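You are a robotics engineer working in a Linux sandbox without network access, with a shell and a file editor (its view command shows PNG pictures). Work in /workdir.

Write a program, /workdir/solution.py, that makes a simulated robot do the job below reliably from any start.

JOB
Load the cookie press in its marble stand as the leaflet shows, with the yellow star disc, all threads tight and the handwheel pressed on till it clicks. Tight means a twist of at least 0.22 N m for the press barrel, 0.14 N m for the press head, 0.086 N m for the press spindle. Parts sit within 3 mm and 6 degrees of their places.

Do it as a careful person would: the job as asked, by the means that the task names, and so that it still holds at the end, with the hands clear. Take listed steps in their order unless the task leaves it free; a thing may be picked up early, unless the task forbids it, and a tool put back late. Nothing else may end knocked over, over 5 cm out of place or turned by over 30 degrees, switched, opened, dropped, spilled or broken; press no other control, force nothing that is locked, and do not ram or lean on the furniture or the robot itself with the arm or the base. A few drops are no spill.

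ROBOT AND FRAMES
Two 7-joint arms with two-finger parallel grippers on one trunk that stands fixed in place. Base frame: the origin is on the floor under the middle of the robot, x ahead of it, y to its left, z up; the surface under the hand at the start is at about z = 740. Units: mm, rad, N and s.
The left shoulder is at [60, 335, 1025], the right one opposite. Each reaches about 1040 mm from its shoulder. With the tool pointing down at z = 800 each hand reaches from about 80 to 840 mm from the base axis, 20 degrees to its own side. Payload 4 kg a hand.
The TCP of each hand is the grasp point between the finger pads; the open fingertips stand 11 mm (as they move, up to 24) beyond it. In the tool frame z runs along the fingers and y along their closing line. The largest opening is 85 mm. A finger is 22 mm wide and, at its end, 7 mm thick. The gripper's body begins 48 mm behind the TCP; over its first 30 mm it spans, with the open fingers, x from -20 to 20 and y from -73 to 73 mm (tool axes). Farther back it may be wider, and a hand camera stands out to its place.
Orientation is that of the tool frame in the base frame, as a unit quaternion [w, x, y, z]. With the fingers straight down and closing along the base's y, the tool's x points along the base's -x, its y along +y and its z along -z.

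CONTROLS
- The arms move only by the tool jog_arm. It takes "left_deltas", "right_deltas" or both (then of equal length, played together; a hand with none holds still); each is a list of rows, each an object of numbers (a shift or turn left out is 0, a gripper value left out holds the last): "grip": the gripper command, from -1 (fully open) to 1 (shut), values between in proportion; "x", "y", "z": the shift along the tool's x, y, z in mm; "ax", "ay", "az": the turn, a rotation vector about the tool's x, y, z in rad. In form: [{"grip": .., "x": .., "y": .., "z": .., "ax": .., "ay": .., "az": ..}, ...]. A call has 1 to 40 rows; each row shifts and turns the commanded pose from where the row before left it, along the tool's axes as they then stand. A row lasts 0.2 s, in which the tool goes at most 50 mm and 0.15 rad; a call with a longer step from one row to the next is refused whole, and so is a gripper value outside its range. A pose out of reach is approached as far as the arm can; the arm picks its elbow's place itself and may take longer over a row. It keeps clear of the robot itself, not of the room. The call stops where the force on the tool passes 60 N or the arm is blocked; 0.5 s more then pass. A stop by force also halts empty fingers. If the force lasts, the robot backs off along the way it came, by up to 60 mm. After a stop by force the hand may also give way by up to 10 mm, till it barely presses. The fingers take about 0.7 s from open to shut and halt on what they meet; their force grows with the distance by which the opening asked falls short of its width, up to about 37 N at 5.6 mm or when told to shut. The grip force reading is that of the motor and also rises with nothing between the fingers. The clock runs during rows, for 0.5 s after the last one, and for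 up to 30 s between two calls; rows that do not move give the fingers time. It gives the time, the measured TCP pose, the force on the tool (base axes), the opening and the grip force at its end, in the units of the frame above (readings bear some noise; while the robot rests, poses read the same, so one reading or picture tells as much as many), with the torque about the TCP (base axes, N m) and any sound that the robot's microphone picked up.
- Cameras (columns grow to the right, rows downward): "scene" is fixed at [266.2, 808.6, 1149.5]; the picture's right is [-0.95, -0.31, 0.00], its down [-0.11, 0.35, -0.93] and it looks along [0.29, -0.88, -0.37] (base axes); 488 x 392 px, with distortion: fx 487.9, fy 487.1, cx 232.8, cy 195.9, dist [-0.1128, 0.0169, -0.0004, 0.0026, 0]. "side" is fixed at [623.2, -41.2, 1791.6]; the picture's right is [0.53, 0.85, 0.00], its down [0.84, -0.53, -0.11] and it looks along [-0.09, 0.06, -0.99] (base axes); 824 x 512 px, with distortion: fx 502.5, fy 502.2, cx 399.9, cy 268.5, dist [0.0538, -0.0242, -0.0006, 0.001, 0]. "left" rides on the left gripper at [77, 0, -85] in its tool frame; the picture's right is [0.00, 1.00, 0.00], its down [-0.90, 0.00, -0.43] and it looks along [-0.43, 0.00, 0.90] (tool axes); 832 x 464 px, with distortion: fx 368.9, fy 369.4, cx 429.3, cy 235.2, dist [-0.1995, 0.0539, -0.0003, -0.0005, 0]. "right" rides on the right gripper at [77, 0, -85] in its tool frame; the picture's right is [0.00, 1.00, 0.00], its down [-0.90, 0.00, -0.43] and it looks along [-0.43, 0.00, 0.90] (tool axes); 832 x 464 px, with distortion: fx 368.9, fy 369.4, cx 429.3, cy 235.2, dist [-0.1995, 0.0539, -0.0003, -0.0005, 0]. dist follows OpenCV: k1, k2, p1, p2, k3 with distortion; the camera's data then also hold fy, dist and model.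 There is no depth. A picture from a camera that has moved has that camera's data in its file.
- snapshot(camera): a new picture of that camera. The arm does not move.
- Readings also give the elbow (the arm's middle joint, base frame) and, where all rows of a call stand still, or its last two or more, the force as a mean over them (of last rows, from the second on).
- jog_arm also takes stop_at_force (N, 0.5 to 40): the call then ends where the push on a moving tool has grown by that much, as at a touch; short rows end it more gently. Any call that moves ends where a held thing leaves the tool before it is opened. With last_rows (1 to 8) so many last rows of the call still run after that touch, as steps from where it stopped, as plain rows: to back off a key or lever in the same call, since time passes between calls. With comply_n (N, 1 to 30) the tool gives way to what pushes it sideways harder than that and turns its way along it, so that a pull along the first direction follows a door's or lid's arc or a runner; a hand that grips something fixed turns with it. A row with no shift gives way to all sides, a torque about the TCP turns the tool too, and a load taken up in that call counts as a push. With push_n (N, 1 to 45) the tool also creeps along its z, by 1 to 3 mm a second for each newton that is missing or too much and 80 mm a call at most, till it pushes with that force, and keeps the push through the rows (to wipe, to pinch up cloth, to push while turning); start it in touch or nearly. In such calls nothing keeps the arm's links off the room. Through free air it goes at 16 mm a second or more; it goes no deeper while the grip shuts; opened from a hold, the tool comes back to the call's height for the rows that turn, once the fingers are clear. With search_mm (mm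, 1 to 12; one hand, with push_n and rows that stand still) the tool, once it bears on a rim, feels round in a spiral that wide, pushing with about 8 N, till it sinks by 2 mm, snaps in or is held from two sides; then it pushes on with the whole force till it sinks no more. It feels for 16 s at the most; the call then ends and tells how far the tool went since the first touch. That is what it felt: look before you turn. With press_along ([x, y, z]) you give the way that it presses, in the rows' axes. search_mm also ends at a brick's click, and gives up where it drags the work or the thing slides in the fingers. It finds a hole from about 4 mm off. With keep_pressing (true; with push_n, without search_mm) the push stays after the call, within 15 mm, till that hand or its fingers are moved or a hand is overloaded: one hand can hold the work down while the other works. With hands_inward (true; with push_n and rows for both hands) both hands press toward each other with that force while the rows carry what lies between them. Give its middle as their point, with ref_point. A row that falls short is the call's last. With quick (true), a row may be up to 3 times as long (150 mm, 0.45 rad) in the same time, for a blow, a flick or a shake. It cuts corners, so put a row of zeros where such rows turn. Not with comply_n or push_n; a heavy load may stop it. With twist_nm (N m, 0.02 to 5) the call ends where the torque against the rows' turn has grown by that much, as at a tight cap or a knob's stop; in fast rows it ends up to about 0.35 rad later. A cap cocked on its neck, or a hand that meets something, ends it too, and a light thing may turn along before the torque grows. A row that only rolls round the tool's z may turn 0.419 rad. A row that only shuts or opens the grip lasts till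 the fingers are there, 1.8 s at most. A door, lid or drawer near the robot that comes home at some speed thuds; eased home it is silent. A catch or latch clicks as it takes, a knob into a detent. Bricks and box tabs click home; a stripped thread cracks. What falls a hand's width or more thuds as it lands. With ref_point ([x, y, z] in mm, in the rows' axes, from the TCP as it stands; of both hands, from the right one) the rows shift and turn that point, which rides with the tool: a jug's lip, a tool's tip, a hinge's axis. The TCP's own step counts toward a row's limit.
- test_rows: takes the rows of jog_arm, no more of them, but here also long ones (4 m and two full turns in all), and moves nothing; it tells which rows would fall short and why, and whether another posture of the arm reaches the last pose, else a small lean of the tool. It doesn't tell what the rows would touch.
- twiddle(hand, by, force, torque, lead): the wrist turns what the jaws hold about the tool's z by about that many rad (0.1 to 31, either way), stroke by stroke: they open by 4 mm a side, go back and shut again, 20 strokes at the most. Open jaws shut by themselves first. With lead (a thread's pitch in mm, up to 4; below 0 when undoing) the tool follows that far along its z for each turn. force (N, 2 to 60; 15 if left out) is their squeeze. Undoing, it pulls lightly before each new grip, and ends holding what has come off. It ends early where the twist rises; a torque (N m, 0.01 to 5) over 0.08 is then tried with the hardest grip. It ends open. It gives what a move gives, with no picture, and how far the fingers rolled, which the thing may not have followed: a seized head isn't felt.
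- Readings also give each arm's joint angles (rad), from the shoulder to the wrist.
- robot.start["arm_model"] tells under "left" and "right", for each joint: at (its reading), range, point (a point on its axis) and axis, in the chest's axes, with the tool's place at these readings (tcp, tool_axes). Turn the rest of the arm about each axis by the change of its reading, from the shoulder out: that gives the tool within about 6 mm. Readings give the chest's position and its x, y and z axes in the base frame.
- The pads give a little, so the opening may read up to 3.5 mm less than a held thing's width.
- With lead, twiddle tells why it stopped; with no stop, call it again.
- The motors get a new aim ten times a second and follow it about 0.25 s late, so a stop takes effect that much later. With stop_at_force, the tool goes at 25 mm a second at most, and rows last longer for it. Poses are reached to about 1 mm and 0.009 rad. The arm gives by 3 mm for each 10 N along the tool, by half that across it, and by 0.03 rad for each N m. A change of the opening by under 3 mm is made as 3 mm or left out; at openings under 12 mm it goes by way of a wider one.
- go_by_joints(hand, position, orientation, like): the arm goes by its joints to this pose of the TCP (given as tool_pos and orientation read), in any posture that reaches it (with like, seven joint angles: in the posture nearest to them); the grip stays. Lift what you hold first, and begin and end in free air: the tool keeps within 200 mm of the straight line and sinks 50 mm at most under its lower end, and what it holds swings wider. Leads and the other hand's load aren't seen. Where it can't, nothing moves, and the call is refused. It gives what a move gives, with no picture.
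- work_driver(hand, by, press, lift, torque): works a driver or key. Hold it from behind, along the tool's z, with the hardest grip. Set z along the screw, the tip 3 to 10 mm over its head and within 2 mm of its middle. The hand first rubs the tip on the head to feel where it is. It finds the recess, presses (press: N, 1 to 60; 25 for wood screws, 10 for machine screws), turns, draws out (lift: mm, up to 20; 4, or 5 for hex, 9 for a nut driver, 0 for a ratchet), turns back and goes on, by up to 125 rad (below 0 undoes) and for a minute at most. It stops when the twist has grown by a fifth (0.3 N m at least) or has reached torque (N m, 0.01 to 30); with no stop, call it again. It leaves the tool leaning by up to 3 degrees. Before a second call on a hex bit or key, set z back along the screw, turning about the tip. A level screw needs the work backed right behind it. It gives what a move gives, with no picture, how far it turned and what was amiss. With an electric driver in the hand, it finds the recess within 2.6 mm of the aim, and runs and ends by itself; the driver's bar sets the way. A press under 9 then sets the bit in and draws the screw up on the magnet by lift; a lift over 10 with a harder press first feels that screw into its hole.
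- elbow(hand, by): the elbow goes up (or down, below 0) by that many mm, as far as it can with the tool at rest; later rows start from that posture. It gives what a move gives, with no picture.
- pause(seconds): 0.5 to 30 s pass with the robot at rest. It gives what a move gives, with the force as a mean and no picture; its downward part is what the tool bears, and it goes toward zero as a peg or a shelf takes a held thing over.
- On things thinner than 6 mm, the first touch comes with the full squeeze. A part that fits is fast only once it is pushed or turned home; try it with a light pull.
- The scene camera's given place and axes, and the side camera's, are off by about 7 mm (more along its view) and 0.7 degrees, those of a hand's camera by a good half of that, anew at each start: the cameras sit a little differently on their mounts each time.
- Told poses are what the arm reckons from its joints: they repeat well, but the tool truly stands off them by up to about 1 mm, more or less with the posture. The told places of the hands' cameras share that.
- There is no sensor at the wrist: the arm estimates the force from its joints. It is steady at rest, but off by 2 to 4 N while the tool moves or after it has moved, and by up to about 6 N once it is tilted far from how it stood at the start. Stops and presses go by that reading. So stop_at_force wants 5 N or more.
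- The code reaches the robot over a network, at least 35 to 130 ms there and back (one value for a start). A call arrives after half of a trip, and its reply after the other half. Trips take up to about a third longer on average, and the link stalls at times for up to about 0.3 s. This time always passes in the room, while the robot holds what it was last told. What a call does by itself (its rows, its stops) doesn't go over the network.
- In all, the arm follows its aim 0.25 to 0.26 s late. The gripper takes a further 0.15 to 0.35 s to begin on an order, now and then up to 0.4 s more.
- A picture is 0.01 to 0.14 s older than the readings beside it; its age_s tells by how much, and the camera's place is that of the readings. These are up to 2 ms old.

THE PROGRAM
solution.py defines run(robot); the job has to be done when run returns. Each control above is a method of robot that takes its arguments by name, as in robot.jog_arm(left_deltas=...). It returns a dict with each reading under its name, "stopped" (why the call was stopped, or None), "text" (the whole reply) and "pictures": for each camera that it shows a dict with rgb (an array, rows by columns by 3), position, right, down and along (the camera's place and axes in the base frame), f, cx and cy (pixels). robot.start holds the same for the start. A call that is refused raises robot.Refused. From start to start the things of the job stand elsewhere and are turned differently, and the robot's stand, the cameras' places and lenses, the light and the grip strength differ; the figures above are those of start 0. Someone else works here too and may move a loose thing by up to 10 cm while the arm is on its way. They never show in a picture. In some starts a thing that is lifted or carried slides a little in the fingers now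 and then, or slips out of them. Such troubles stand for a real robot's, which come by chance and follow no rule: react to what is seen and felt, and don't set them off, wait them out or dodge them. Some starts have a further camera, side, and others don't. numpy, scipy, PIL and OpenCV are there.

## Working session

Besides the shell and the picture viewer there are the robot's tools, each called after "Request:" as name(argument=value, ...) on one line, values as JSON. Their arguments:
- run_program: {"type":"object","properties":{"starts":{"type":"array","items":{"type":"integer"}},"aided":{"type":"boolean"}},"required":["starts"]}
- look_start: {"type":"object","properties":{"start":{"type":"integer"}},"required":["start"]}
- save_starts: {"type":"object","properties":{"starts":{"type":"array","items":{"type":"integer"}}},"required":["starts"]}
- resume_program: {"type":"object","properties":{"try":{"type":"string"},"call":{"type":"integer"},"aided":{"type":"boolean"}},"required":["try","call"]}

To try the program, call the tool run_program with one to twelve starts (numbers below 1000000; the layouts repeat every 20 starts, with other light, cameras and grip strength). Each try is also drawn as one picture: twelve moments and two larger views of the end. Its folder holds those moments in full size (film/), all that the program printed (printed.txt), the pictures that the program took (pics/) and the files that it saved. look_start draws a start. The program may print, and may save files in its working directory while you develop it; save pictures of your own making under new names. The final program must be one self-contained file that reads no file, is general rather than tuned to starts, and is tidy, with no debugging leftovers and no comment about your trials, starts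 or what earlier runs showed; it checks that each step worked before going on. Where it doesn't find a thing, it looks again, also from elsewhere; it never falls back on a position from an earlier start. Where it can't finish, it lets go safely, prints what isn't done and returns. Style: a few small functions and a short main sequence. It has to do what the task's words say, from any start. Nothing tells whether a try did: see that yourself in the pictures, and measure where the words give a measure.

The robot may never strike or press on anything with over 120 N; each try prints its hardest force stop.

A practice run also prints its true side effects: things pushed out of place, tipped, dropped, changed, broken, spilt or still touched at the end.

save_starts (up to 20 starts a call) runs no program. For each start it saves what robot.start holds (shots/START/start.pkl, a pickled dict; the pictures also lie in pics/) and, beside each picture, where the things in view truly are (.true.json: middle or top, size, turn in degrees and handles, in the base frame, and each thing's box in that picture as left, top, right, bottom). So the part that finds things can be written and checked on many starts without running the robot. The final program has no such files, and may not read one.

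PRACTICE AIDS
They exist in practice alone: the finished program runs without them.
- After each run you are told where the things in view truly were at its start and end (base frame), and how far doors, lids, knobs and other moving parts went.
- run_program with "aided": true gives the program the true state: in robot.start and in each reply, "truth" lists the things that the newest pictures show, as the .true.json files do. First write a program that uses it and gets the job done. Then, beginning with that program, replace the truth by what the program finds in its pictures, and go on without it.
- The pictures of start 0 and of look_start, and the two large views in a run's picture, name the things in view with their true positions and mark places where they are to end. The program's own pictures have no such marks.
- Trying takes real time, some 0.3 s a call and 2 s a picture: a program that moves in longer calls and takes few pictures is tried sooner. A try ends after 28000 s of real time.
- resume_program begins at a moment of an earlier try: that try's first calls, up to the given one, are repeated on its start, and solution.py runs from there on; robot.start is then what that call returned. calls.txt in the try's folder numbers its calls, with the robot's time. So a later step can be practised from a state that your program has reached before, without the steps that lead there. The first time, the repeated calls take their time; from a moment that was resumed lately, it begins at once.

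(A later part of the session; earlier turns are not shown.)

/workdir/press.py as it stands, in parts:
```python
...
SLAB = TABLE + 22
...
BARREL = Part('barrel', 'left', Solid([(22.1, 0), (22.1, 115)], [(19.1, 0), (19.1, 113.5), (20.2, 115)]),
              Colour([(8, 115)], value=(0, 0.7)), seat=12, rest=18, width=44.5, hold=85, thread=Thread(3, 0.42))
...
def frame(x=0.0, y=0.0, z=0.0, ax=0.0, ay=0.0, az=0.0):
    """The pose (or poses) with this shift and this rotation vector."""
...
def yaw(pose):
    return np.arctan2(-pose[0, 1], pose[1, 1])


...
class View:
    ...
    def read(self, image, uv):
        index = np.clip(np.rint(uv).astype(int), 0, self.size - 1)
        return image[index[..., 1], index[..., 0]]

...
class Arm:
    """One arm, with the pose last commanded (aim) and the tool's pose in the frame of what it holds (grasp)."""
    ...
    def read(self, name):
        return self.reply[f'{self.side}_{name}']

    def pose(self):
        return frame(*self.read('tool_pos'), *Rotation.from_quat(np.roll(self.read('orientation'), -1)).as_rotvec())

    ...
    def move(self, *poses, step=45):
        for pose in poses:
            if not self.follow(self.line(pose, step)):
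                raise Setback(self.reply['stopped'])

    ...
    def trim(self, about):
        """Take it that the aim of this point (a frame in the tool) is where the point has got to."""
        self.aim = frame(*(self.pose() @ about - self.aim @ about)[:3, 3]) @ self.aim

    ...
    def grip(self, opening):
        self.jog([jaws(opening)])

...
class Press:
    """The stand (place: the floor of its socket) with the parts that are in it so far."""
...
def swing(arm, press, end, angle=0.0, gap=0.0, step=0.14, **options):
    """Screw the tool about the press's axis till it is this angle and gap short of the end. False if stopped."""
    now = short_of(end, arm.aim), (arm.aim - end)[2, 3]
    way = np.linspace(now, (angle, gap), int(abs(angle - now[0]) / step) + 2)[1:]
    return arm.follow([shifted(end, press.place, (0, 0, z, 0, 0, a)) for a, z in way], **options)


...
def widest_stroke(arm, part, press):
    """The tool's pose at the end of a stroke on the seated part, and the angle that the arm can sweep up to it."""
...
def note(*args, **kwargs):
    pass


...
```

Request:
run_program(starts=[4,0,9,13], aided=true)

```text
start 4: the program ran to its end; ended at 163 s after 126 calls; force stops 0; side effects: none; picture: runs/018_start4/film.png
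truly, at the start (base frame, mm): marble stand middle [507.0, -9.0, 756.0], turned 103.0 degrees; nose ring middle [506.0, 169.0, 756.0], turned -92.0 degrees; star disc middle [518.0, -305.0, 758.0], turned -80.0 degrees; cocoa dough middle [641.0, -283.0, 757.0], turned -80.0 degrees; vanilla dough middle [655.0, -362.0, 757.0], turned -80.0 degrees; cherry dough middle [627.0, -204.0, 757.0], turned -80.0 degrees; press piston middle [581.0, 167.0, 762.0], turned -92.0 degrees; press barrel middle [655.0, 164.0, 801.0], turned -92.0 degrees; press head middle [563.0, 242.0, 757.0], turned -92.0 degrees; press spindle middle [660.0, 299.0, 791.0], turned -92.0 degrees; press handwheel middle [506.0, 314.0, 758.0], turned -92.0 degrees; press tray middle [583.0, 236.0, 762.0], turned -92.0 degrees; flower disc middle [504.0, -226.0, 758.0], turned -80.0 degrees; dough tray middle [592.0, -292.0, 748.0], turned -80.0 degrees; diamond disc middle [532.0, -384.0, 758.0], turned -80.0 degrees
truly, at the end (base frame, mm): marble stand middle [506.0, -9.0, 756.0], turned 103.0 degrees; nose ring middle [505.0, -9.0, 774.0], turned -77.0 degrees; star disc middle [505.0, -9.0, 772.0], turned -51.0 degrees; cocoa dough middle [641.0, -283.0, 757.0], turned -80.0 degrees; vanilla dough middle [655.0, -362.0, 757.0], turned -80.0 degrees; cherry dough middle [627.0, -204.0, 757.0], turned -80.0 degrees; press piston middle [581.0, 167.0, 762.0], turned -92.0 degrees; press barrel middle [655.0, 164.0, 801.0], turned -92.0 degrees; press head middle [563.0, 242.0, 757.0], turned -92.0 degrees; press spindle middle [660.0, 299.0, 791.0], turned -92.0 degrees; press handwheel middle [506.0, 314.0, 758.0], turned -92.0 degrees; diamond disc middle [532.0, -384.0, 758.0], turned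 -80.0 degrees; flower disc middle [504.0, -226.0, 758.0], turned -80.0 degrees; dough tray middle [592.0, -292.0, 748.0], turned -80.0 degrees; press tray middle [583.0, 236.0, 762.0], turned -92.0 degrees
 103.8 [74] star disc: it is not home
 116.6 [83] star disc: it is not home
 157.3 [122] Stopped: the star disc is not to be seen. Not done: star disc, barrel, cocoa dough, vanilla dough, cherry doug

start 0: the program ran to its end; ended at 114 s after 84 calls; force stops 0; side effects: none; picture: runs/018_start0/film.png
truly, at the start (base frame, mm): marble stand middle [572.0, -15.0, 756.0], turned 98.0 degrees; nose ring middle [522.0, 188.0, 756.0], turned -77.0 degrees; star disc middle [508.0, -283.0, 758.0], turned -81.0 degrees; cocoa dough middle [632.0, -264.0, 757.0], turned -81.0 degrees; vanilla dough middle [644.0, -343.0, 757.0], turned -81.0 degrees; cherry dough middle [619.0, -185.0, 757.0], turned -81.0 degrees; press piston middle [595.0, 205.0, 762.0], turned -77.0 degrees; press barrel middle [668.0, 222.0, 801.0], turned -77.0 degrees; press head middle [558.0, 274.0, 757.0], turned -77.0 degrees; press spindle middle [637.0, 354.0, 791.0], turned -77.0 degrees; press handwheel middle [484.0, 328.0, 758.0], turned -77.0 degrees; press tray middle [579.0, 274.0, 762.0], turned -77.0 degrees; flower disc middle [496.0, -204.0, 758.0], turned -81.0 degrees; diamond disc middle [521.0, -362.0, 758.0], turned -81.0 degrees; dough tray middle [582.0, -271.0, 748.0], turned -81.0 degrees
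truly, at the end (base frame, mm): marble stand middle [572.0, -15.0, 756.0], turned 98.0 degrees; nose ring middle [572.0, -14.0, 774.0], turned -81.0 degrees; star disc middle [508.0, -283.0, 758.0], turned -81.0 degrees; cocoa dough middle [632.0, -264.0, 757.0], turned -81.0 degrees; vanilla dough middle [644.0, -343.0, 757.0], turned -81.0 degrees; cherry dough middle [619.0, -185.0, 757.0], turned -81.0 degrees; press piston middle [595.0, 205.0, 762.0], turned -77.0 degrees; press barrel middle [668.0, 222.0, 801.0], turned -77.0 degrees; press head middle [558.0, 274.0, 757.0], turned -77.0 degrees; press spindle middle [637.0, 354.0, 791.0], turned -77.0 degrees; press handwheel middle [484.0, 328.0, 758.0], turned -77.0 degrees; diamond disc middle [521.0, -362.0, 758.0], turned -81.0 degrees; press tray middle [579.0, 274.0, 762.0], turned -77.0 degrees; dough tray middle [582.0, -271.0, 748.0], turned -81.0 degrees; flower disc middle [496.0, -204.0, 758.0], turned -81.0 degrees
  37.6 [29] nose ring: stopped in row 2 (left hand): the held thing left the tool; the commanded pose is now the measured 
 107.3 [80] Stopped: the nose ring is not to be seen. Not done: nose ring, star disc, barrel, cocoa dough, vanilla dough,

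start 9: the program ran to its end; ended at 148 s after 124 calls; force stops 0; side effects: none; picture: runs/018_start9/film.png
truly, at the start (base frame, mm): marble stand middle [597.0, -56.0, 756.0], turned -13.0 degrees; nose ring middle [527.0, 157.0, 756.0], turned -83.0 degrees; star disc middle [477.0, -328.0, 758.0], turned -83.0 degrees; cocoa dough middle [601.0, -312.0, 757.0], turned -83.0 degrees; vanilla dough middle [611.0, -392.0, 757.0], turned -83.0 degrees; cherry dough middle [591.0, -233.0, 757.0], turned -83.0 degrees; press piston middle [601.0, 166.0, 762.0], turned -83.0 degrees; press barrel middle [676.0, 175.0, 801.0], turned -83.0 degrees; press head middle [572.0, 238.0, 757.0], turned -83.0 degrees; press spindle middle [659.0, 309.0, 791.0], turned -83.0 degrees; press handwheel middle [504.0, 300.0, 758.0], turned -83.0 degrees; flower disc middle [467.0, -248.0, 758.0], turned -83.0 degrees; dough tray middle [551.0, -319.0, 748.0], turned -83.0 degrees; press tray middle [592.0, 235.0, 762.0], turned -83.0 degrees; diamond disc middle [487.0, -407.0, 758.0], turned -83.0 degrees
truly, at the end (base frame, mm): marble stand middle [597.0, -56.0, 756.0], turned -13.0 degrees; nose ring middle [598.0, -56.0, 774.0], turned -74.0 degrees; star disc middle [598.0, -56.0, 772.0], turned -59.0 degrees; cocoa dough middle [601.0, -312.0, 757.0], turned -83.0 degrees; vanilla dough middle [611.0, -392.0, 757.0], turned -83.0 degrees; cherry dough middle [591.0, -233.0, 757.0], turned -83.0 degrees; press piston middle [601.0, 166.0, 762.0], turned -83.0 degrees; press barrel middle [676.0, 175.0, 801.0], turned -83.0 degrees; press head middle [572.0, 238.0, 757.0], turned -83.0 degrees; press spindle middle [659.0, 309.0, 791.0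], turned -83.0 degrees; press handwheel middle [504.0, 300.0, 758.0], turned -83.0 degrees; diamond disc middle [487.0, -407.0, 758.0], turned -83.0 degrees; dough tray middle [551.0, -319.0, 748.0], turned -83.0 degrees; flower disc middle [467.0, -248.0, 758.0], turned -83.0 degrees; press tray middle [592.0, 235.0, 762.0], turned -83.0 degrees
  85.6 [72] star disc: it is not home
  98.5 [81] star disc: it is not home
 142.4 [120] Stopped: the star disc is not to be seen. Not done: star disc, barrel, cocoa dough, vanilla dough, cherry doug

start 13: the program ran to its end; ended at 718 s after 464 calls; force stops 0; side effects: none; picture: runs/018_start13/film.png
truly, at the start (base frame, mm): marble stand middle [592.0, -6.0, 756.0], turned 94.0 degrees; nose ring middle [549.0, 161.0, 756.0], turned -80.0 degrees; star disc middle [562.0, -253.0, 758.0], turned -104.0 degrees; cocoa dough middle [684.0, -282.0, 757.0], turned -104.0 degrees; vanilla dough middle [665.0, -360.0, 757.0], turned -104.0 degrees; cherry dough middle [703.0, -205.0, 757.0], turned -104.0 degrees; press piston middle [623.0, 174.0, 762.0], turned -80.0 degrees; press barrel middle [697.0, 186.0, 801.0], turned -80.0 degrees; press head middle [590.0, 244.0, 757.0], turned -80.0 degrees; press spindle middle [674.0, 319.0, 791.0], turned -80.0 degrees; press handwheel middle [519.0, 303.0, 758.0], turned -80.0 degrees; press tray middle [611.0, 243.0, 762.0], turned -80.0 degrees; flower disc middle [581.0, -175.0, 758.0], turned -104.0 degrees; diamond disc middle [543.0, -331.0, 758.0], turned -104.0 degrees; dough tray middle [635.0, -271.0, 748.0], turned -104.0 degrees
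truly, at the end (base frame, mm): marble stand middle [592.0, -6.0, 756.0], turned 94.0 degrees; nose ring middle [592.0, -6.0, 774.0], turned -88.0 degrees; star disc middle [592.0, -5.0, 772.0], turned -84.0 degrees; cocoa dough middle [593.0, -5.0, 787.0], turned -92.0 degrees; vanilla dough middle [593.0, -7.0, 813.0], turned -69.0 degrees; cherry dough middle [592.0, -5.0, 839.0], turned -74.0 degrees; press piston middle [593.0, -6.0, 870.0], turned -95.0 degrees; press barrel middle [592.0, -6.0, 831.0], turned -88.0 degrees; press head middle [592.0, -6.0, 892.0], turned -84.0 degrees; press spindle middle [592.0, -6.0, 935.0], turned -116.0 degrees; press handwheel middle [592.0, -6.0, 986.0], turned -101.0 degrees; diamond disc middle [543.0, -331.0, 758.0], turned -104.0 degrees; dough tray middle [635.0, -271.0, 748.0], turned -104.0 degrees; press tray middle [611.0, 243.0, 762.0], turned -80.0 degrees; flower disc middle [581.0, -175.0, 758.0], turned -104.0 degrees
  85.4 [72] star disc: it is not home
 245.2 [174] cocoa dough: it is not home
```

```bash
cd /workdir; sed -n 8,60p runs/018_start4/notes.txt | cut -c1-200; echo; sed -n 1,20p runs/018_start0/notes.txt | cut -c1-200
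```

```text
         TRUE [506.0, 169.0] [744.0, 768.0] yaw -92.0 tilt 0 stand ([507.0, -9.0], 103.0) est [505.1 169.7 744. ]
  29.7 [25] gripped nose ring 53.20 26.90 [-0.58 0.86 -0.15 | -0.12 -0.34 -0.02]
  30.6 [26] lifted 53.20 26.50
  32.3 [27] risen 53.20 26.50
  36.2 [31] held nose ring [-0.13 0.04 -0.00 | 0.00 0.00 0.32] [0.65, 0.68, 0.69] 0.65
         TRUE [507.0, -8.0] [804.0, 828.0] yaw -77.0 tilt 0 stand ([507.0, -9.0], 103.0) est [506.9  -7.7 804.4]
  36.2 [31] measure press marble stand [-0.47 0.22 -0.61 | 0.00 -0.06 -0.21] 0.78
  38.9 [34] held nose ring [-0.09 -0.04 -0.00 | 0.00 0.00 -0.04] [0.63, 0.64, 0.66] 0.63
         TRUE [507.0, -9.0] [779.0, 803.0] yaw -77.0 tilt 0 stand ([507.0, -9.0], 103.0) est [506.9  -8.4 779.3]
  38.9 [34] measure press marble stand [-0.22 -0.16 -0.64 | 0.01 -0.05 0.05] 0.81
      [36] jog_arm: stopped in row 6 (left hand): the force on the tool changed by as much as was asked; the commanded pose now lies on the row's line
  42.2 [36] set on nose ring [-0.03 0.18 8.69 | -0.17 -0.11 0.36] [-1.4, -1.3, 0.6] True
      [37] jog_arm: the left tool went since the first touch: [-1.5, -0.3, -0.8]
  60.0 [37] search the tool's z of: [1.396, -5.934]
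the left tool went since the first touch: [-1.5, -0.3, -0.8]
chest position: [-0.2, 0.1, 1024.7]
chest axes: [[1.0, 0.0, 0.0001], [0.0, 1.0, 0.0], [-0.0001, 0.0, 1.0]]
  62.1 [38] searched nose ring [-1.58 0.61 -0.71 | 0.01 -0.48 0.00] [-0.4, -2.2, 0.5]
  67.1 [43] inspect nose ring [-1.09 0.41 -0.42 | 0.01 0.14 -0.22] 0.75
         TRUE [505.0, -9.0] [762.0, 786.0] yaw -77.0 tilt 0 stand ([506.0, -9.0], 103.0) est [505.4  -8.5 761.6]
  73.3 [47] scan star disc 0 (519.2 -305.1 754.0 yaw 0.0) 0.96
  82.0 [52] hover star disc [-0.81 0.00 0.00 | -0.00 -0.00 -0.00] free z 0.03 True 0.94
         TRUE [518.0, -305.0] [756.0, 760.0] yaw -80.0 tilt 0 stand ([506.0, -9.0], 103.0) est [ 518.4 -305.   756. ]
  85.6 [56] around star disc [-0.17 0.16 0.00 | -0.00 0.00 -0.00] free z 0.00 True 0.89
         TRUE [518.0, -305.0] [756.0, 760.0] yaw -80.0 tilt 0 stand ([506.0, -9.0], 103.0) est [ 518.3 -304.8  756. ]
  88.2 [58] gripped star disc 42.80 17.60 [-0.80 -0.36 0.04 | 0.01 0.11 0.20]
  89.2 [59] lifted 42.80 17.20
  90.7 [60] risen 42.80 17.70
  95.0 [64] held star disc [-0.28 -0.02 -0.00 | 0.00 0.00 0.00] [0.81, 0.8, 0.81] 0.81
         TRUE [507.0, -9.0] [818.0, 823.0] yaw -48.0 tilt 0 stand ([506.0, -9.0], 103.0) est [507.2  -9.  818.6]
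  95.0 [64] measure press nose ring [-0.86 -0.05 0.07 | 0.06 -0.06 0.11] 0.72
  97.6 [67] held star disc [-0.04 0.02 -0.00 | 0.00 0.00 0.00] [0.79, 0.77, 0.77] 0.79
         TRUE [507.0, -9.0] [793.0, 798.0] yaw -48.0 tilt 0 stand ([506.0, -9.0], 103.0) est [507.4  -8.7 793.4]
  97.6 [67] measure press nose ring [0.13 0.18 0.11 | 0.02 -0.01 -0.19] 0.68
  99.8 [69] set on star disc [-0.50 0.10 0.64 | 0.10 -0.25 -0.34] [0.7, 0.5, 1.3] False
 103.8 [74] inspect star disc [-2.22 -0.45 16.11 | -0.04 -0.21 -0.00] 0.84
         TRUE [505.0, -9.0] [770.0, 774.0] yaw -51.0 tilt 0 stand ([506.0, -9.0], 103.0) est [503.8  -9.6 786.1]
!!!  103.8 [74] star disc: it is not home
 116.6 [83] inspect star disc [0.00 0.00 0.00 | 0.00 0.00 -0.00] 0.00
         TRUE [505.0, -9.0] [770.0, 774.0] yaw -51.0 tilt 0 stand ([506.0, -9.0], 103.0) est [505.8  -8.7 770. ]
!!!  116.6 [83] star disc: it is not home
 124.5 [89] scan star disc 0 (507.5 8.7 755.5 yaw 0.0) 0.67
 126.9 [92] scan star disc 1 None 0.00
 129.7 [95] scan star disc 2 (506.4 -6.6 759.4 yaw -0.0) 0.89
 133.2 [98] scan star disc 3 (514.1 9.3 755.2 yaw 0.0) 0.72
 136.1 [101] scan star disc 4 None 0.00
 138.6 [104] scan star disc 5 (513.3 18.2 754.7 yaw 0.0) 0.68
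 141.9 [107] scan star disc 0 (507.0 6.8 756.2 yaw 0.0) 0.69
 145.0 [110] scan star disc 1 None 0.00
 147.9 [113] scan star disc 2 (507.0 -6.5 758.4 yaw -0.0) 0.89
 151.5 [116] scan star disc 3 (513.3 9.1 755.2 yaw 0.0) 0.75
 155.0 [119] scan star disc 4 None 0.00
 157.3 [122] scan star disc 5 (512.0 16.2 756.3 yaw 0.0) 0.69

   4.2 [4] calibrate right [-1.28 -3.49 3.97 | -0.36 0.22 0.29] 0.92
   8.2 [8] calibrate left [1.41 1.61 -5.82 | -0.11 0.07 0.41] 0.86
  11.3 [11] find stand (571.7 -14.3 760.7 yaw 8.5) 0.78
  17.0 [15] scan nose ring 0 (521.4 188.3 742.9 yaw 13.2) 0.74
  25.3 [20] hover nose ring [0.09 0.12 -0.00 | -0.00 0.00 -0.29] free z -0.96 True 0.58
         TRUE [522.0, 188.0] [744.0, 768.0] yaw -77.0 tilt 0 stand ([572.0, -15.0], 98.0) est [521.5 188.4 744. ]
  29.6 [24] around nose ring [0.22 0.05 -0.00 | -0.00 0.00 0.06] free z -0.00 True 0.53
         TRUE [522.0, 188.0] [744.0, 768.0] yaw -77.0 tilt 0 stand ([572.0, -15.0], 98.0) est [521.7 188.5 744. ]
  31.7 [25] gripped nose ring 53.20 36.80 [0.18 0.01 -1.15 | 0.25 -0.20 -0.33]
  32.8 [26] lifted 53.20 37.10
  34.4 [27] risen 53.20 36.50
      [29] jog_arm: stopped in row 2 (left hand): the held thing left the tool; the commanded pose is now the measured one
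!!!   37.6 [29] nose ring: stopped in row 2 (left hand): the held thing left the tool; the commanded pose is now the measured one
  47.0 [35] scan nose ring 0 (574.8 -25.6 747.3 yaw 9.5) 0.44
  50.0 [38] scan nose ring 1 None 0.00
  54.0 [41] scan nose ring 2 (574.5 -17.5 748.5 yaw 10.2) 0.61
  58.1 [44] scan nose ring 3 (578.5 -26.1 747.1 yaw 13.8) 0.44
  62.3 [47] scan nose ring 4 (556.6 281.4 743.1 yaw -25.6) 0.34
  70.2 [52] hover nose ring [6.53 -6.56 -4.00 | -0.00 -0.00 5.31] free z -10.04 False 0.18
         TRUE [572.0, -14.0] [762.0, 786.0] yaw -81.0 tilt 0 stand ([572.0, -15.0], 98.0) est [565.7 279.7 740. ]
```

```bash
cd /workdir; cat runs/018_start13/notes.txt | cut -c1-180 | grep -v "TRUE.*est None"
```

```text
   3.5 [4] calibrate right [-0.86 -0.38 4.63 | -0.21 0.18 0.24] 0.84
   7.0 [8] calibrate left [-1.57 -1.85 -0.94 | -0.42 -0.18 -0.12] 0.85
  10.0 [11] find stand (593.1 -5.3 760.3 yaw 4.5) 0.78
  15.3 [15] scan nose ring 0 (549.3 161.2 743.2 yaw 10.3) 0.74
  23.3 [20] hover nose ring [0.17 -0.08 -0.00 | 0.00 0.00 -0.28] free z -0.18 True 0.58
         TRUE [549.0, 161.0] [744.0, 768.0] yaw -80.0 tilt 0 stand ([592.0, -6.0], 94.0) est [549.5 161.2 744. ]
  27.5 [24] around nose ring [0.05 -0.12 -0.00 | 0.00 0.00 -0.05] free z -0.00 True 0.55
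         TRUE [549.0, 161.0] [744.0, 768.0] yaw -80.0 tilt 0 stand ([592.0, -6.0], 94.0) est [549.6 161.1 744. ]
  29.6 [25] gripped nose ring 53.20 39.20 [-0.75 0.20 -0.55 | 0.14 -0.33 -0.67]
  30.6 [26] lifted 53.20 39.70
  32.1 [27] risen 53.20 39.40
  35.8 [31] held nose ring [-0.09 -0.08 -0.00 | -0.00 0.00 0.12] [0.57, 0.57, 0.57] 0.57
         TRUE [594.0, -6.0] [804.0, 829.0] yaw -85.0 tilt 0 stand ([592.0, -6.0], 94.0) est [595.   -5.2 804.5]
  35.8 [31] measure press marble stand [-0.14 0.16 -0.27 | 0.01 -0.03 -0.07] 0.67
  38.6 [34] held nose ring [-0.03 0.00 -0.00 | -0.00 0.00 0.09] [0.55, 0.55, 0.55] 0.55
         TRUE [595.0, -5.0] [780.0, 804.0] yaw -85.0 tilt 0 stand ([592.0, -6.0], 94.0) est [595.1  -4.5 780.2]
  38.6 [34] measure press marble stand [0.04 -0.27 -0.33 | 0.01 -0.02 -0.16] 0.69
      [36] jog_arm: stopped in row 12 (left hand): the force on the tool changed by as much as was asked; the commanded pose now lies on the row's lin
  43.4 [36] set on nose ring [-0.16 -0.45 -0.10 | 0.01 -0.12 0.35] [0.6, -0.4, 0.3] True
  48.0 [41] inspect nose ring [0.06 -0.56 -0.37 | -0.05 0.08 0.08] 0.63
         TRUE [593.0, -6.0] [762.0, 786.0] yaw -85.0 tilt 0 stand ([592.0, -6.0], 94.0) est [593.1  -5.9 761.6]
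  54.4 [45] scan star disc 0 (562.9 -252.9 755.6 yaw 0.0) 0.88
  63.0 [50] hover star disc [0.03 -0.08 0.00 | 0.00 -0.00 -0.00] free z 0.35 True 0.79
         TRUE [562.0, -253.0] [756.0, 760.0] yaw -104.0 tilt 0 stand ([592.0, -6.0], 94.0) est [ 562.9 -253.   756. ]
  66.7 [54] around star disc [-0.07 0.07 0.00 | 0.00 -0.00 -0.00] free z 0.00 True 0.72
         TRUE [562.0, -253.0] [756.0, 760.0] yaw -104.0 tilt 0 stand ([592.0, -6.0], 94.0) est [ 562.8 -252.9  756. ]
  69.5 [56] gripped star disc 42.80 18.40 [-0.20 -0.80 -0.36 | 0.00 0.00 0.16]
  70.5 [57] lifted 42.80 18.50
  71.8 [58] risen 42.80 18.70
  76.5 [62] held star disc [-0.08 0.03 0.00 | 0.00 -0.00 -0.00] [0.71, 0.71, 0.72] 0.71
         TRUE [592.0, -7.0] [818.0, 822.0] yaw -82.0 tilt 0 stand ([592.0, -6.0], 94.0) est [592.8  -6.4 817.9]
  76.5 [62] measure press nose ring [0.19 -0.45 0.34 | 0.05 0.00 0.44] 0.51
  79.2 [65] held star disc [-0.02 0.01 0.00 | 0.00 -0.00 -0.00] [0.69, 0.7, 0.71] 0.69
         TRUE [592.0, -7.0] [793.0, 797.0] yaw -82.0 tilt 0 stand ([592.0, -6.0], 94.0) est [592.8  -6.9 793. ]
  79.2 [65] measure press nose ring [-0.19 -0.16 0.38 | 0.02 -0.03 0.08] 0.51
  81.4 [67] set on star disc [0.46 0.07 -0.54 | 0.00 -0.00 -0.08] [0.7, -0.9, 2.3] False
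  85.4 [72] inspect star disc [-2.47 -0.47 17.10 | -0.05 -0.11 -0.00] 0.54
         TRUE [592.0, -5.0] [770.0, 774.0] yaw -81.0 tilt 0 stand ([592.0, -6.0], 94.0) est [590.7  -6.6 787.1]
!!!   85.4 [72] star disc: it is not home
  98.5 [81] inspect star disc [-1.34 0.81 1.01 | 0.23 -0.13 -0.00] 0.40
         TRUE [592.0, -5.0] [770.0, 774.0] yaw -81.0 tilt 0 stand ([592.0, -6.0], 94.0) est [591.7  -5.3 771. ]
 104.2 [85] scan barrel 0 (523.9 582.3 744.5 yaw 0.0) 0.20
 107.5 [88] scan barrel 1 (697.6 187.1 743.1 yaw 0.0) 0.64
 112.2 [93] hover barrel [0.55 -0.42 -4.00 | 0.00 0.00 0.00] free z -1.09 True 0.58
         TRUE [697.0, 187.0] [744.0, 859.0] yaw -80.0 tilt 0 stand ([592.0, -6.0], 94.0) est [698.2 186.6 740. ]
 116.7 [97] around barrel [2.27 -0.40 0.00 | -0.00 0.00 -0.00] free z -0.00 True 0.47
         TRUE [697.0, 187.0] [744.0, 859.0] yaw -80.0 tilt 0 stand ([592.0, -6.0], 94.0) est [700.4 186.2 740. ]
 118.8 [98] gripped barrel 43.50 40.40 [1.82 0.09 0.18 | 0.12 0.11 0.10]
 119.8 [99] lifted 43.50 39.90
 121.3 [100] risen 43.50 39.40
 125.5 [104] held barrel [-3.20 -0.08 3.80 | 0.00 0.19 -0.00] [0.43, 0.49, 0.62] 0.62
         TRUE [590.0, -7.0] [822.0, 938.0] yaw -75.0 tilt 0 stand ([592.0, -6.0], 94.0) est [590.4  -6.9 822.2]
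 125.5 [104] measure press nose ring [-0.28 0.32 0.11 | 0.03 -0.01 0.13] 0.67
 128.4 [107] held barrel [-0.02 0.01 0.00 | 0.00 0.00 0.00] [0.67, 0.67, 0.67] 0.67
         TRUE [593.0, -6.0] [794.0, 909.0] yaw -75.0 tilt 0 stand ([592.0, -6.0], 94.0) est [593.2  -6.4 793.4]
 128.4 [107] measure press nose ring [-0.06 -0.04 0.21 | 0.02 0.01 -0.16] 0.72
      [109] jog_arm: stopped in row 9 (left hand): the force on the tool changed by as much as was asked; the commanded pose now lies on the row's line
 132.6 [109] set on barrel [0.00 0.05 -0.10 | -0.23 0.09 -0.19] [0.5, -0.3, 0.3] True
 135.6 [111] stroke 270.00 -1.00
 152.3 [117] turned 3.77 44.50 19.70 [1.4, 1.1, 1.6] -0.05 2.75 None
 168.6 [121] turned 1.80 43.50 19.20 [2.1, 0.0, 1.5] 0.03 2.75 None
 184.3 [125] turned 0 44.00 18.20 [-1.5, 1.6, 2.8] 0.17 2.74 None
      [130] jog_arm: stopped in row 6 (left hand): the torque grew by the amount asked; the commanded pose is now the measured one
 192.4 [130] proof barrel True True -5.38 -0.09 -0.02 43.50 38.20 [1.8, 1.6, 0.3]
      [135] jog_arm: stopped in row 5 (left hand): the torque grew by the amount asked; the commanded pose is now the measured one
 199.4 [135] proof barrel True True -3.90 -0.15 -0.07 44.00 37.80 [0.9, 0.4, 0.2]
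 204.4 [140] inspect barrel [0.18 0.72 -0.88 | 0.15 0.14 0.00] 0.66
         TRUE [592.0, -6.0] [774.0, 889.0] yaw -82.0 tilt 0 stand ([592.0, -6.0], 94.0) est [592.8  -5.  773.1]
 209.9 [144] scan cocoa dough 0 (681.0 -282.1 744.0 yaw -0.0) 0.00
 212.4 [147] scan cocoa dough 1 (684.4 -282.5 744.3 yaw 0.0) 0.67
 220.1 [152] hover cocoa dough [-0.09 -0.09 0.00 | -0.00 -0.00 -0.00] free z 0.70 True 0.63
         TRUE [684.0, -282.0] [744.0, 770.0] yaw -104.0 tilt 0 stand ([592.0, -6.0], 94.0) est [ 684.3 -282.6  744. ]
 224.0 [156] around cocoa dough [0.17 -0.15 0.00 | -0.00 -0.00 -0.00] free z 0.00 True 0.59
         TRUE [684.0, -282.0] [744.0, 770.0] yaw -104.0 tilt 0 stand ([592.0, -6.0], 94.0) est [ 684.5 -282.8  744. ]
 227.2 [158] pinch 32.20 33.20 1.40
 227.2 [158] gripped cocoa dough 33.20 1.40 [-0.46 -0.46 -0.13 | -0.14 -0.34 0.27]
 228.1 [159] lifted 33.20 1.40
 230.1 [160] risen 33.20 1.60
 234.3 [164] held cocoa dough [0.23 -0.70 0.00 | -0.00 -0.00 0.00] [0.41, 0.4] 0.41
         TRUE [592.0, -6.0] [921.0, 947.0] yaw -77.0 tilt 0 stand ([592.0, -6.0], 94.0) est [593.   -6.8 921.2]
 234.3 [164] measure press barrel [0.51 0.26 -0.03 | 0.08 -0.03 0.00] 0.64
 237.0 [167] held cocoa dough [0.02 0.13 -0.00 | 0.00 0.00 0.00] [0.43, 0.43] 0.43
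         TRUE [591.0, -6.0] [896.0, 922.0] yaw -77.0 tilt 0 stand ([592.0, -6.0], 94.0) est [592.5  -5.8 896. ]
 237.0 [167] measure press barrel [0.06 0.25 -0.07 | 0.07 -0.02 0.00] 0.62
 241.2 [169] set on cocoa dough [0.25 -0.07 -0.02 | -0.08 -0.02 -0.14] [1.6, -0.9, 0.6] False
      [170] jog_arm: heard: thud
 245.2 [174] inspect cocoa dough [-4.88 -1.62 -5.43 | 0.00 -0.00 -0.00] True 0.57
         TRUE [593.0, -4.0] [774.0, 800.0] yaw -92.0 tilt 0 stand ([592.0, -6.0], 94.0) est [588.5  -7.2 873.6]
!!!  245.2 [174] cocoa dough: it is not home
 259.3 [183] inspect cocoa dough [-4.86 -1.52 -5.66 | 0.00 -0.00 -0.00] True 0.49
         TRUE [593.0, -4.0] [774.0, 800.0] yaw -92.0 tilt 0 stand ([592.0, -6.0], 94.0) est [588.5  -7.1 873.3]
 264.2 [187] scan vanilla dough 0 (666.1 -360.8 742.5 yaw 0.0) 0.57
 273.1 [192] hover vanilla dough [-0.69 0.21 0.00 | 0.00 0.00 -0.00] free z 0.24 True 0.59
         TRUE [665.0, -360.0] [744.0, 770.0] yaw -104.0 tilt 0 stand ([592.0, -6.0], 94.0) est [ 665.5 -360.4  744. ]
 277.0 [196] around vanilla dough [0.11 0.05 0.00 | 0.00 -0.00 -0.00] free z 0.00 False 0.59
         TRUE [665.0, -360.0] [744.0, 770.0] yaw -104.0 tilt 0 stand ([592.0, -6.0], 94.0) est [ 665.6 -360.4  744. ]
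 279.9 [198] pinch 32.20 32.80 2.10
 279.9 [198] gripped vanilla dough 32.80 2.10 [0.14 0.04 -0.63 | 0.14 0.21 -0.17]
 281.0 [199] lifted 32.80 2.60
 282.9 [200] risen 32.80 1.70
 287.6 [204] held vanilla dough [-0.07 -0.92 -0.00 | 0.00 -0.00 -0.00] [0.43, 0.42] 0.43
         TRUE [592.0, -6.0] [921.0, 947.0] yaw -70.0 tilt 0 stand ([592.0, -6.0], 94.0) est [592.5  -6.3 921.1]
 287.6 [204] measure press barrel [-0.17 -0.09 -0.13 | 0.07 -0.01 0.00] 0.72
 290.2 [207] held vanilla dough [-0.02 -0.08 -0.00 | -0.00 -0.00 0.00] [0.47, 0.47] 0.47
         TRUE [592.0, -5.0] [896.0, 922.0] yaw -69.0 tilt 0 stand ([592.0, -6.0], 94.0) est [592.8  -5.4 896. ]
 290.2 [207] measure press barrel [0.18 0.03 -0.18 | 0.11 -0.01 0.00] 0.72
 294.4 [209] set on vanilla dough [-0.15 -0.09 0.20 | -0.04 0.05 0.01] [-0.1, -0.7, 1.8] False
 298.5 [214] inspect vanilla dough [-4.92 -1.31 -4.95 | 0.00 -0.00 -0.00] False 0.51
         TRUE [593.0, -7.0] [800.0, 826.0] yaw -69.0 tilt 0 stand ([592.0, -6.0], 94.0) est [588.5  -6.9 874. ]
 303.3 [218] scan cherry dough 0 None 0.00
 306.6 [221] scan cherry dough 1 (703.2 -204.5 744.6 yaw -0.0) 0.65
 316.1 [226] hover cherry dough [0.09 -0.22 0.00 | -0.00 0.00 -0.00] free z 1.31 True 0.49
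         TRUE [703.0, -205.0] [744.0, 770.0] yaw -104.0 tilt 0 stand ([592.0, -6.0], 94.0) est [ 703.3 -204.7  744. ]
 319.9 [230] around cherry dough [-0.01 -0.11 0.00 | 0.00 -0.00 -0.00] free z 0.00 False 0.40
         TRUE [703.0, -205.0] [744.0, 770.0] yaw -104.0 tilt 0 stand ([592.0, -6.0], 94.0) est [ 703.3 -204.8  744. ]
 322.9 [232] pinch 32.20 33.20 1.90
 322.9 [232] gripped cherry dough 33.20 1.90 [-0.27 -0.18 0.37 | -0.23 -0.23 -0.06]
 323.9 [233] lifted 33.20 1.60
 325.9 [234] risen 33.20 1.40
 329.7 [238] held cherry dough [0.08 -0.42 -0.00 | 0.00 0.00 0.00] [0.48, 0.48] 0.48
         TRUE [592.0, -6.0] [920.0, 947.0] yaw -83.0 tilt 0 stand ([592.0, -6.0], 94.0) est [593.7  -5.8 920.3]
 329.7 [238] measure press barrel [0.15 0.03 -0.10 | 0.08 -0.01 0.00] 0.68
 332.4 [241] held cherry dough [-0.04 -0.05 -0.00 | 0.00 -0.00 0.00] [0.54, 0.54] 0.54
         TRUE [592.0, -5.0] [895.0, 921.0] yaw -83.0 tilt 0 stand ([592.0, -6.0], 94.0) est [593.2  -5.7 894.6]
 332.4 [241] measure press barrel [-0.33 -0.16 -0.11 | 0.09 -0.05 0.00] 0.64
 336.2 [243] set on cherry dough [0.10 -0.17 0.40 | -0.18 -0.13 -0.21] [0.5, -0.3, 2.2] False
 340.4 [248] inspect cherry dough [-4.82 -1.29 -5.24 | 0.00 -0.00 -0.00] False 0.52
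         TRUE [592.0, -5.0] [826.0, 852.0] yaw -73.0 tilt 0 stand ([592.0, -6.0], 94.0) est [588.4  -7.1 873.8]
 347.1 [252] scan piston 0 (624.3 174.2 742.0 yaw 0.0) 0.69
 356.6 [257] hover piston [-0.43 -0.18 -0.00 | 0.00 -0.00 0.00] free z -0.53 True 0.71
         TRUE [623.0, 174.0] [744.0, 780.0] yaw -80.0 tilt 0 stand ([592.0, -6.0], 94.0) est [623.8 174.  744. ]
 360.5 [261] around piston [-0.19 -0.14 0.00 | 0.00 -0.00 -0.00] free z -0.00 True 0.54
         TRUE [623.0, 174.0] [744.0, 780.0] yaw -80.0 tilt 0 stand ([592.0, -6.0], 94.0) est [623.6 173.9 744. ]
 362.0 [262] gripped piston 15.50 40.00 [0.24 -0.10 0.27 | -0.12 -0.11 0.01]
 363.0 [263] lifted 15.50 39.90
 365.2 [264] risen 15.50 40.30
 368.8 [268] held piston [0.44 0.12 -0.00 | -0.00 -0.00 0.00] [0.61, 0.63, 0.62] 0.61
         TRUE [592.0, -5.0] [920.0, 956.0] yaw -96.0 tilt 0 stand ([592.0, -6.0], 94.0) est [593.9  -4.9 920.2]
 368.8 [268] measure press barrel [0.16 -0.17 -0.05 | 0.04 0.02 0.00] 0.70
 371.5 [271] held piston [-0.05 -0.04 -0.00 | 0.00 -0.00 0.00] [0.66, 0.67, 0.67] 0.66
         TRUE [592.0, -6.0] [895.0, 932.0] yaw -96.0 tilt 0 stand ([592.0, -6.0], 94.0) est [593.   -5.9 895.4]
 371.5 [271] measure press barrel [-0.54 -0.05 -0.15 | 0.06 -0.10 0.00] 0.71
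 376.9 [273] set on piston [0.41 0.76 -0.69 | 0.06 -0.21 0.30] [0.0, -0.1, -0.7] False
 380.9 [278] inspect piston [0.85 0.48 -0.09 | 0.03 -0.13 0.00] 0.77
         TRUE [593.0, -5.0] [852.0, 888.0] yaw -95.0 tilt 0 stand ([592.0, -6.0], 94.0) est [593.6  -5.1 851.9]
 385.7 [282] scan head 0 (590.4 244.7 744.4 yaw -0.0) 0.70
 393.5 [287] hover head [0.48 -0.39 -0.00 | 0.00 0.00 0.00] free z -0.27 True 0.65
         TRUE [590.0, 244.0] [744.0, 770.0] yaw -80.0 tilt 0 stand ([592.0, -6.0], 94.0) est [590.9 244.3 744. ]
 397.8 [291] around head [0.02 -0.28 -0.00 | 0.00 0.00 0.00] free z -0.00 True 0.61
         TRUE [590.0, 244.0] [744.0, 770.0] yaw -80.0 tilt 0 stand ([592.0, -6.0], 94.0) est [590.9 244.1 744. ]
 399.8 [292] gripped head 54.00 39.30 [0.39 0.04 -1.35 | 0.00 -0.11 -0.27]
 400.8 [293] lifted 54.00 40.10
 402.9 [294] risen 54.00 39.60
 406.9 [298] held head [0.01 -0.04 -0.00 | 0.00 0.00 0.00] [0.61, 0.61, 0.61] 0.61
         TRUE [592.0, -6.0] [921.0, 947.0] yaw -78.0 tilt 0 stand ([592.0, -6.0], 94.0) est [592.5  -5.8 921.2]
 406.9 [298] measure press barrel [0.47 0.36 0.01 | 0.06 -0.03 -0.00] 0.78
 409.7 [301] held head [0.02 -0.00 -0.00 | 0.00 0.00 0.00] [0.62, 0.62, 0.62] 0.62
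         TRUE [592.0, -6.0] [896.0, 923.0] yaw -78.0 tilt 0 stand ([592.0, -6.0], 94.0) est [593.1  -5.6 896.3]
 409.7 [301] measure press barrel [0.11 -0.02 0.00 | 0.05 -0.10 -0.00] 0.77
      [303] jog_arm: stopped in row 8 (left hand): the force on the tool changed by as much as was asked; the commanded pose now lies on the row's line
 413.5 [303] set on head [0.12 0.09 -0.10 | 0.10 -0.23 -0.05] [-0.1, 0.4, -0.3] True
 416.1 [305] stroke 270.00 -1.00
 433.2 [311] turned 3.77 53.20 19.00 [-0.2, 1.0, 2.9] -0.10 2.77 None
 448.9 [315] turned 1.80 52.80 18.80 [0.2, 0.1, 3.3] -0.01 2.77 None
 465.1 [319] turned 0 54.00 17.90 [-0.7, 0.3, 0.8] 0.04 2.77 None
      [324] jog_arm: stopped in row 3 (left hand): the torque grew by the amount asked; the commanded pose is now the measured one
 471.5 [324] proof head True True -0.23 -0.12 -0.09 54.00 39.80 [0.0, 0.5, 0.6]
      [329] jog_arm: stopped in row 12 (left hand): the torque grew by the amount asked; the commanded pose is now the measured one
 479.8 [329] proof head True False -10.43 0.03 0.02 52.80 34.60 [0.0, 0.6, -0.3]
      [334] jog_arm: stopped in row 3 (left hand): the torque grew by the amount asked; the commanded pose is now the measured one
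 485.5 [334] proof head True True -0.57 -0.01 0.03 54.00 39.70 [1.4, -0.1, 0.3]
      [339] jog_arm: stopped in row 3 (left hand): the torque grew by the amount asked; the commanded pose is now the measured one
 491.0 [339] proof head True True -0.57 0.04 0.01 54.00 39.60 [1.2, 1.0, 0.0]
 495.8 [344] inspect head [-0.18 -0.08 -0.46 | 0.25 0.15 -0.00] 0.68
         TRUE [592.0, -6.0] [879.0, 905.0] yaw -84.0 tilt 0 stand ([592.0, -6.0], 94.0) est [593.1  -5.4 878.5]
 499.8 [348] scan spindle 0 (672.8 319.9 744.6 yaw -0.0) 0.53
 503.8 [351] scan spindle 1 (673.6 319.8 744.5 yaw -0.0) 0.59
 510.1 [356] hover spindle [0.07 -0.18 -0.00 | 0.00 -0.00 0.00] free z -0.83 True 0.63
         TRUE [674.0, 319.0] [744.0, 838.0] yaw -80.0 tilt 0 stand ([592.0, -6.0], 94.0) est [673.6 319.7 744. ]
 515.1 [360] around spindle [0.50 0.21 0.00 | 0.00 -0.00 0.00] free z -0.00 True 0.57
         TRUE [674.0, 319.0] [744.0, 838.0] yaw -80.0 tilt 0 stand ([592.0, -6.0], 94.0) est [674.1 320.  744. ]
 516.6 [361] gripped spindle 24.00 39.70 [-0.24 0.18 -0.68 | -0.14 0.22 0.16]
 518.4 [362] lifted 24.00 39.70
 520.5 [363] risen 24.00 39.90
 526.6 [367] held spindle [0.01 -0.01 -0.00 | -0.00 -0.00 0.00] [0.46, 0.46, 0.46] 0.46
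         TRUE [593.0, -5.0] [937.0, 1031.0] yaw -86.0 tilt 0 stand ([592.0, -6.0], 94.0) est [593.8  -4.7 937.2]
 526.6 [367] measure press head [-0.61 0.17 -0.12 | -0.03 -0.02 0.00] 0.60
 529.3 [370] held spindle [0.03 -0.02 -0.00 | -0.00 -0.00 0.00] [0.5, 0.5, 0.5] 0.50
         TRUE [592.0, -6.0] [912.0, 1006.0] yaw -86.0 tilt 0 stand ([592.0, -6.0], 94.0) est [593.2  -5.7 912.5]
 529.3 [370] measure press head [0.33 -0.10 -0.08 | -0.01 0.04 0.00] 0.64
      [372] jog_arm: stopped in row 9 (left hand): the force on the tool changed by as much as was asked; the commanded pose now lies on the row's line
 533.3 [372] set on spindle [0.27 0.03 0.10 | -0.02 -0.11 0.05] [0.8, -0.6, 0.9] True
 535.9 [374] stroke 270.00 -1.00
 554.4 [380] turned 8.68 24.00 17.00 [-0.8, -0.7, -0.9] -0.08 2.86 None
 571.8 [384] turned 5.71 24.00 17.70 [0.0, 0.0, 2.6] 0.08 2.86 None
 589.1 [388] turned 2.74 23.50 16.60 [0.8, 0.9, -0.3] -0.06 2.85 None
 606.4 [392] turned 0 23.50 17.10 [-1.0, -0.3, 1.7] -0.01 2.85 None
      [397] jog_arm: stopped in row 10 (left hand): the torque grew by the amount asked; the commanded pose is now the measured one
 615.5 [397] proof spindle True False -9.63 0.00 0.09 23.20 39.60 [0.9, 0.3, -0.8]
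      [402] jog_arm: stopped in row 3 (left hand): the torque grew by the amount asked; the commanded pose is now the measured one
 620.9 [402] proof spindle True True -0.57 0.01 0.02 24.00 39.90 [-0.2, 0.0, -1.8]
      [407] jog_arm: stopped in row 5 (left hand): the torque grew by the amount asked; the commanded pose is now the measured one
 626.7 [407] proof spindle True True -3.55 0.02 0.08 24.00 39.80 [0.2, 0.9, -0.4]
 631.5 [412] inspect spindle [-0.51 -0.01 0.15 | 0.25 0.34 0.00] 0.61
         TRUE [592.0, -6.0] [888.0, 982.0] yaw -116.0 tilt 0 stand ([592.0, -6.0], 94.0) est [592.5  -5.3 888.2]
 635.5 [416] scan handwheel 0 (518.6 303.0 746.1 yaw -0.0) 0.90
 642.8 [421] hover handwheel [-8.37 5.18 -4.00 | 0.00 -0.00 0.00] free z -4.96 False 0.06
         TRUE [538.0, 221.0] [744.0, 773.0] yaw -82.0 tilt 0 stand ([592.0, -6.0], 94.0) est [509.6 306.9 740. ]
 647.9 [425] scan handwheel 1 None 0.00
 651.6 [429] scan handwheel 2 (537.6 220.5 744.4 yaw -0.0) 0.83
 658.9 [434] hover handwheel [0.26 0.53 -0.00 | -0.00 0.00 0.00] free z -0.12 True 0.77
         TRUE [538.0, 221.0] [744.0, 773.0] yaw -82.0 tilt 0 stand ([592.0, -6.0], 94.0) est [537.9 221.  744. ]
 663.3 [438] around handwheel [-0.17 0.24 -0.00 | -0.00 0.00 0.00] free z -0.00 True 0.79
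         TRUE [538.0, 221.0] [744.0, 773.0] yaw -82.0 tilt 0 stand ([592.0, -6.0], 94.0) est [537.7 221.2 744. ]
 665.3 [439] gripped handwheel 45.20 39.00 [0.54 0.16 0.02 | 0.34 -0.12 0.14]
 666.3 [440] lifted 45.20 39.60
 669.3 [441] risen 45.20 39.80
 673.1 [445] held handwheel [0.09 -0.09 -0.00 | -0.00 0.00 0.00] [0.6, 0.61, 0.63] 0.60
         TRUE [593.0, -5.0] [1014.0, 1044.0] yaw -101.0 tilt 0 stand ([592.0, -6.0], 94.0) est [ 592.4   -4.8 1014.3]
 673.1 [445] measure press spindle [-0.28 -0.06 0.04 | 0.09 0.01 -0.00] 0.61
 675.8 [448] held handwheel [-0.03 0.01 -0.00 | -0.00 0.00 0.00] [0.63, 0.64, 0.65] 0.63
         TRUE [592.0, -6.0] [989.0, 1018.0] yaw -101.0 tilt 0 stand ([592.0, -6.0], 94.0) est [592.2  -5.4 989. ]
 675.8 [448] measure press spindle [0.16 -0.03 -0.02 | -0.08 0.05 0.00] 0.60
      [450] jog_arm: stopped in row 12 (left hand): the force on the tool changed by as much as was asked; the commanded pose now lies on the row's lin
 680.7 [450] set on handwheel [-0.42 0.13 0.39 | -0.09 -0.08 0.06] [-0.2, 0.1, 0.6] True
 682.9 [451] press [ 591.9   -5.1 1004.1] [-1.1, 1.2, 13.8] 
      [452] jog_arm: heard: snap
 685.1 [452] press [ 592.    -5.2 1003.3] [-2.5, 3.4, 24.8]  snap
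 691.9 [458] inspect handwheel [-0.67 0.16 0.46 | -0.27 0.03 -0.00] 0.66
         TRUE [592.0, -6.0] [971.0, 1000.0] yaw -101.0 tilt 0 stand ([592.0, -6.0], 94.0) est [592.2  -5.2 971.5]
```

```bash
cd /workdir; cat > exp.py <<'EOF'
import numpy as np, press as P, dev
from press import *
def truth(robot,side='left'):
    r=robot.snapshot(camera=side); return {x['name']:x for x in r.get('truth') or []}
def main(robot):
    arm=Arm(robot,'left'); note=P.note; t=truth(robot); press=Press()
    c=t['press barrel']['centre']; press.place=frame(c[0]+.5,c[1],SLAB); part=BARREL; gap=5.7
    end,sweep=widest_stroke(arm,part,press)
    arm.grip(part.width+9); arm.move(frame(z=gap)@end,step=5); arm.trim(np.eye(4)); arm.move(frame(z=gap)@end,step=5)
    for k in range(30):
        thr=(0.1,0.15,0.2,0.25,0.3)[k%5]
        swing(arm,press,end,rad(35),gap); swing(arm,press,end,rad(30),gap); arm.grip(0)
        b,m0=arm.pose(),arm.read('moment')[2]
        st=not swing(arm,press,end,0,gap-.25,step=0.02,twist_nm=thr)
        a=np.degrees(yaw(arm.pose())-yaw(b)); gap=max(gap+a/120,0); arm.grip(part.width+9); t=truth(robot)
        note('thr',thr,st,a,m0,'gap',gap,t['press barrel']['foot_top_z'],t['press barrel']['yaw'],t.get('nose ring',{}).get('yaw'))
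EOF
cat > solution.py <<'EOF'
import sys; sys.path.insert(0,'/workdir')
import dev, exp
def run(robot): dev.run(robot, exp.main)
EOF
```

```text
(no output)
```

Request:
resume_program(try="018_start13", call=111, aided=true)

```text
start 13: the program ran to its end; ended at 468 s after 184 calls; force stops 0; side effects: none; picture: runs/019_start13/film.png
truly, at the start (base frame, mm): marble stand middle [592.0, -6.0, 756.0], turned 94.0 degrees; nose ring middle [549.0, 161.0, 756.0], turned -80.0 degrees; star disc middle [562.0, -253.0, 758.0], turned -104.0 degrees; cocoa dough middle [684.0, -282.0, 757.0], turned -104.0 degrees; vanilla dough middle [665.0, -360.0, 757.0], turned -104.0 degrees; cherry dough middle [703.0, -205.0, 757.0], turned -104.0 degrees; press piston middle [623.0, 174.0, 762.0], turned -80.0 degrees; press barrel middle [697.0, 186.0, 801.0], turned -80.0 degrees; press head middle [590.0, 244.0, 757.0], turned -80.0 degrees; press spindle middle [674.0, 319.0, 791.0], turned -80.0 degrees; press handwheel middle [519.0, 303.0, 758.0], turned -80.0 degrees; press tray middle [611.0, 243.0, 762.0], turned -80.0 degrees; flower disc middle [581.0, -175.0, 758.0], turned -104.0 degrees; diamond disc middle [543.0, -331.0, 758.0], turned -104.0 degrees; dough tray middle [635.0, -271.0, 748.0], turned -104.0 degrees
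truly, at the end (base frame, mm): marble stand middle [592.0, -6.0, 756.0], turned 94.0 degrees; nose ring middle [592.0, -6.0, 774.0], turned -88.0 degrees; star disc middle [593.0, -6.0, 772.0], turned -82.0 degrees; cocoa dough middle [684.0, -282.0, 757.0], turned -104.0 degrees; vanilla dough middle [665.0, -360.0, 757.0], turned -104.0 degrees; cherry dough middle [703.0, -205.0, 757.0], turned -104.0 degrees; press piston middle [623.0, 174.0, 762.0], turned -80.0 degrees; press barrel middle [592.0, -6.0, 831.0], turned -81.0 degrees; press head middle [590.0, 244.0, 757.0], turned -80.0 degrees; press spindle middle [674.0, 319.0, 791.0], turned -80.0 degrees; press handwheel middle [519.0, 303.0, 758.0], turned -80.0 degrees; flower disc middle [581.0, -175.0, 758.0], turned -104.0 degrees; press tray middle [611.0, 243.0, 762.0], turned -80.0 degrees; diamond disc middle [543.0, -331.0, 758.0], turned -104.0 degrees; dough tray middle [635.0, -271.0, 748.0], turned -104.0 degrees; leaflet middle [927.0, -35.0, 873.0], turned -91.0 degrees
```

Request:
resume_program(try="016_start7", call=107, aided=true)

```text
start 7: the program ran to its end; ended at 448 s after 184 calls; force stops 0; side effects: none; picture: runs/020_start7/film.png
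truly, at the start (base frame, mm): marble stand middle [742.0, -2.0, 756.0], turned -167.0 degrees; nose ring middle [584.0, 212.0, 756.0], turned -96.0 degrees; star disc middle [569.0, -290.0, 758.0], turned -86.0 degrees; cocoa dough middle [694.0, -282.0, 757.0], turned -86.0 degrees; vanilla dough middle [699.0, -362.0, 757.0], turned -86.0 degrees; cherry dough middle [689.0, -202.0, 757.0], turned -86.0 degrees; press piston middle [658.0, 204.0, 762.0], turned -96.0 degrees; press barrel middle [733.0, 196.0, 801.0], turned -96.0 degrees; press head middle [647.0, 281.0, 757.0], turned -96.0 degrees; press spindle middle [748.0, 330.0, 791.0], turned -96.0 degrees; press handwheel middle [595.0, 357.0, 758.0], turned -96.0 degrees; flower disc middle [564.0, -210.0, 758.0], turned -86.0 degrees; press tray middle [666.0, 274.0, 762.0], turned -96.0 degrees; diamond disc middle [575.0, -370.0, 758.0], turned -86.0 degrees; dough tray middle [644.0, -285.0, 748.0], turned -86.0 degrees
truly, at the end (base frame, mm): marble stand middle [742.0, -2.0, 756.0], turned -167.0 degrees; nose ring middle [742.0, -2.0, 774.0], turned -109.0 degrees; star disc middle [741.0, -3.0, 772.0], turned -63.0 degrees; cocoa dough middle [694.0, -282.0, 757.0], turned -86.0 degrees; vanilla dough middle [699.0, -362.0, 757.0], turned -86.0 degrees; cherry dough middle [689.0, -202.0, 757.0], turned -86.0 degrees; press piston middle [658.0, 204.0, 762.0], turned -96.0 degrees; press barrel middle [742.0, -2.0, 832.0], turned -15.0 degrees; press head middle [647.0, 281.0, 757.0], turned -96.0 degrees; press spindle middle [748.0, 330.0, 791.0], turned -96.0 degrees; press handwheel middle [595.0, 357.0, 758.0], turned -96.0 degrees; leaflet middle [956.0, -95.0, 873.0], turned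 -91.0 degrees; flower disc middle [564.0, -210.0, 758.0], turned -86.0 degrees; diamond disc middle [575.0, -370.0, 758.0], turned -86.0 degrees; press tray middle [666.0, 274.0, 762.0], turned -96.0 degrees; dough tray middle [644.0, -285.0, 748.0], turned -86.0 degrees
```

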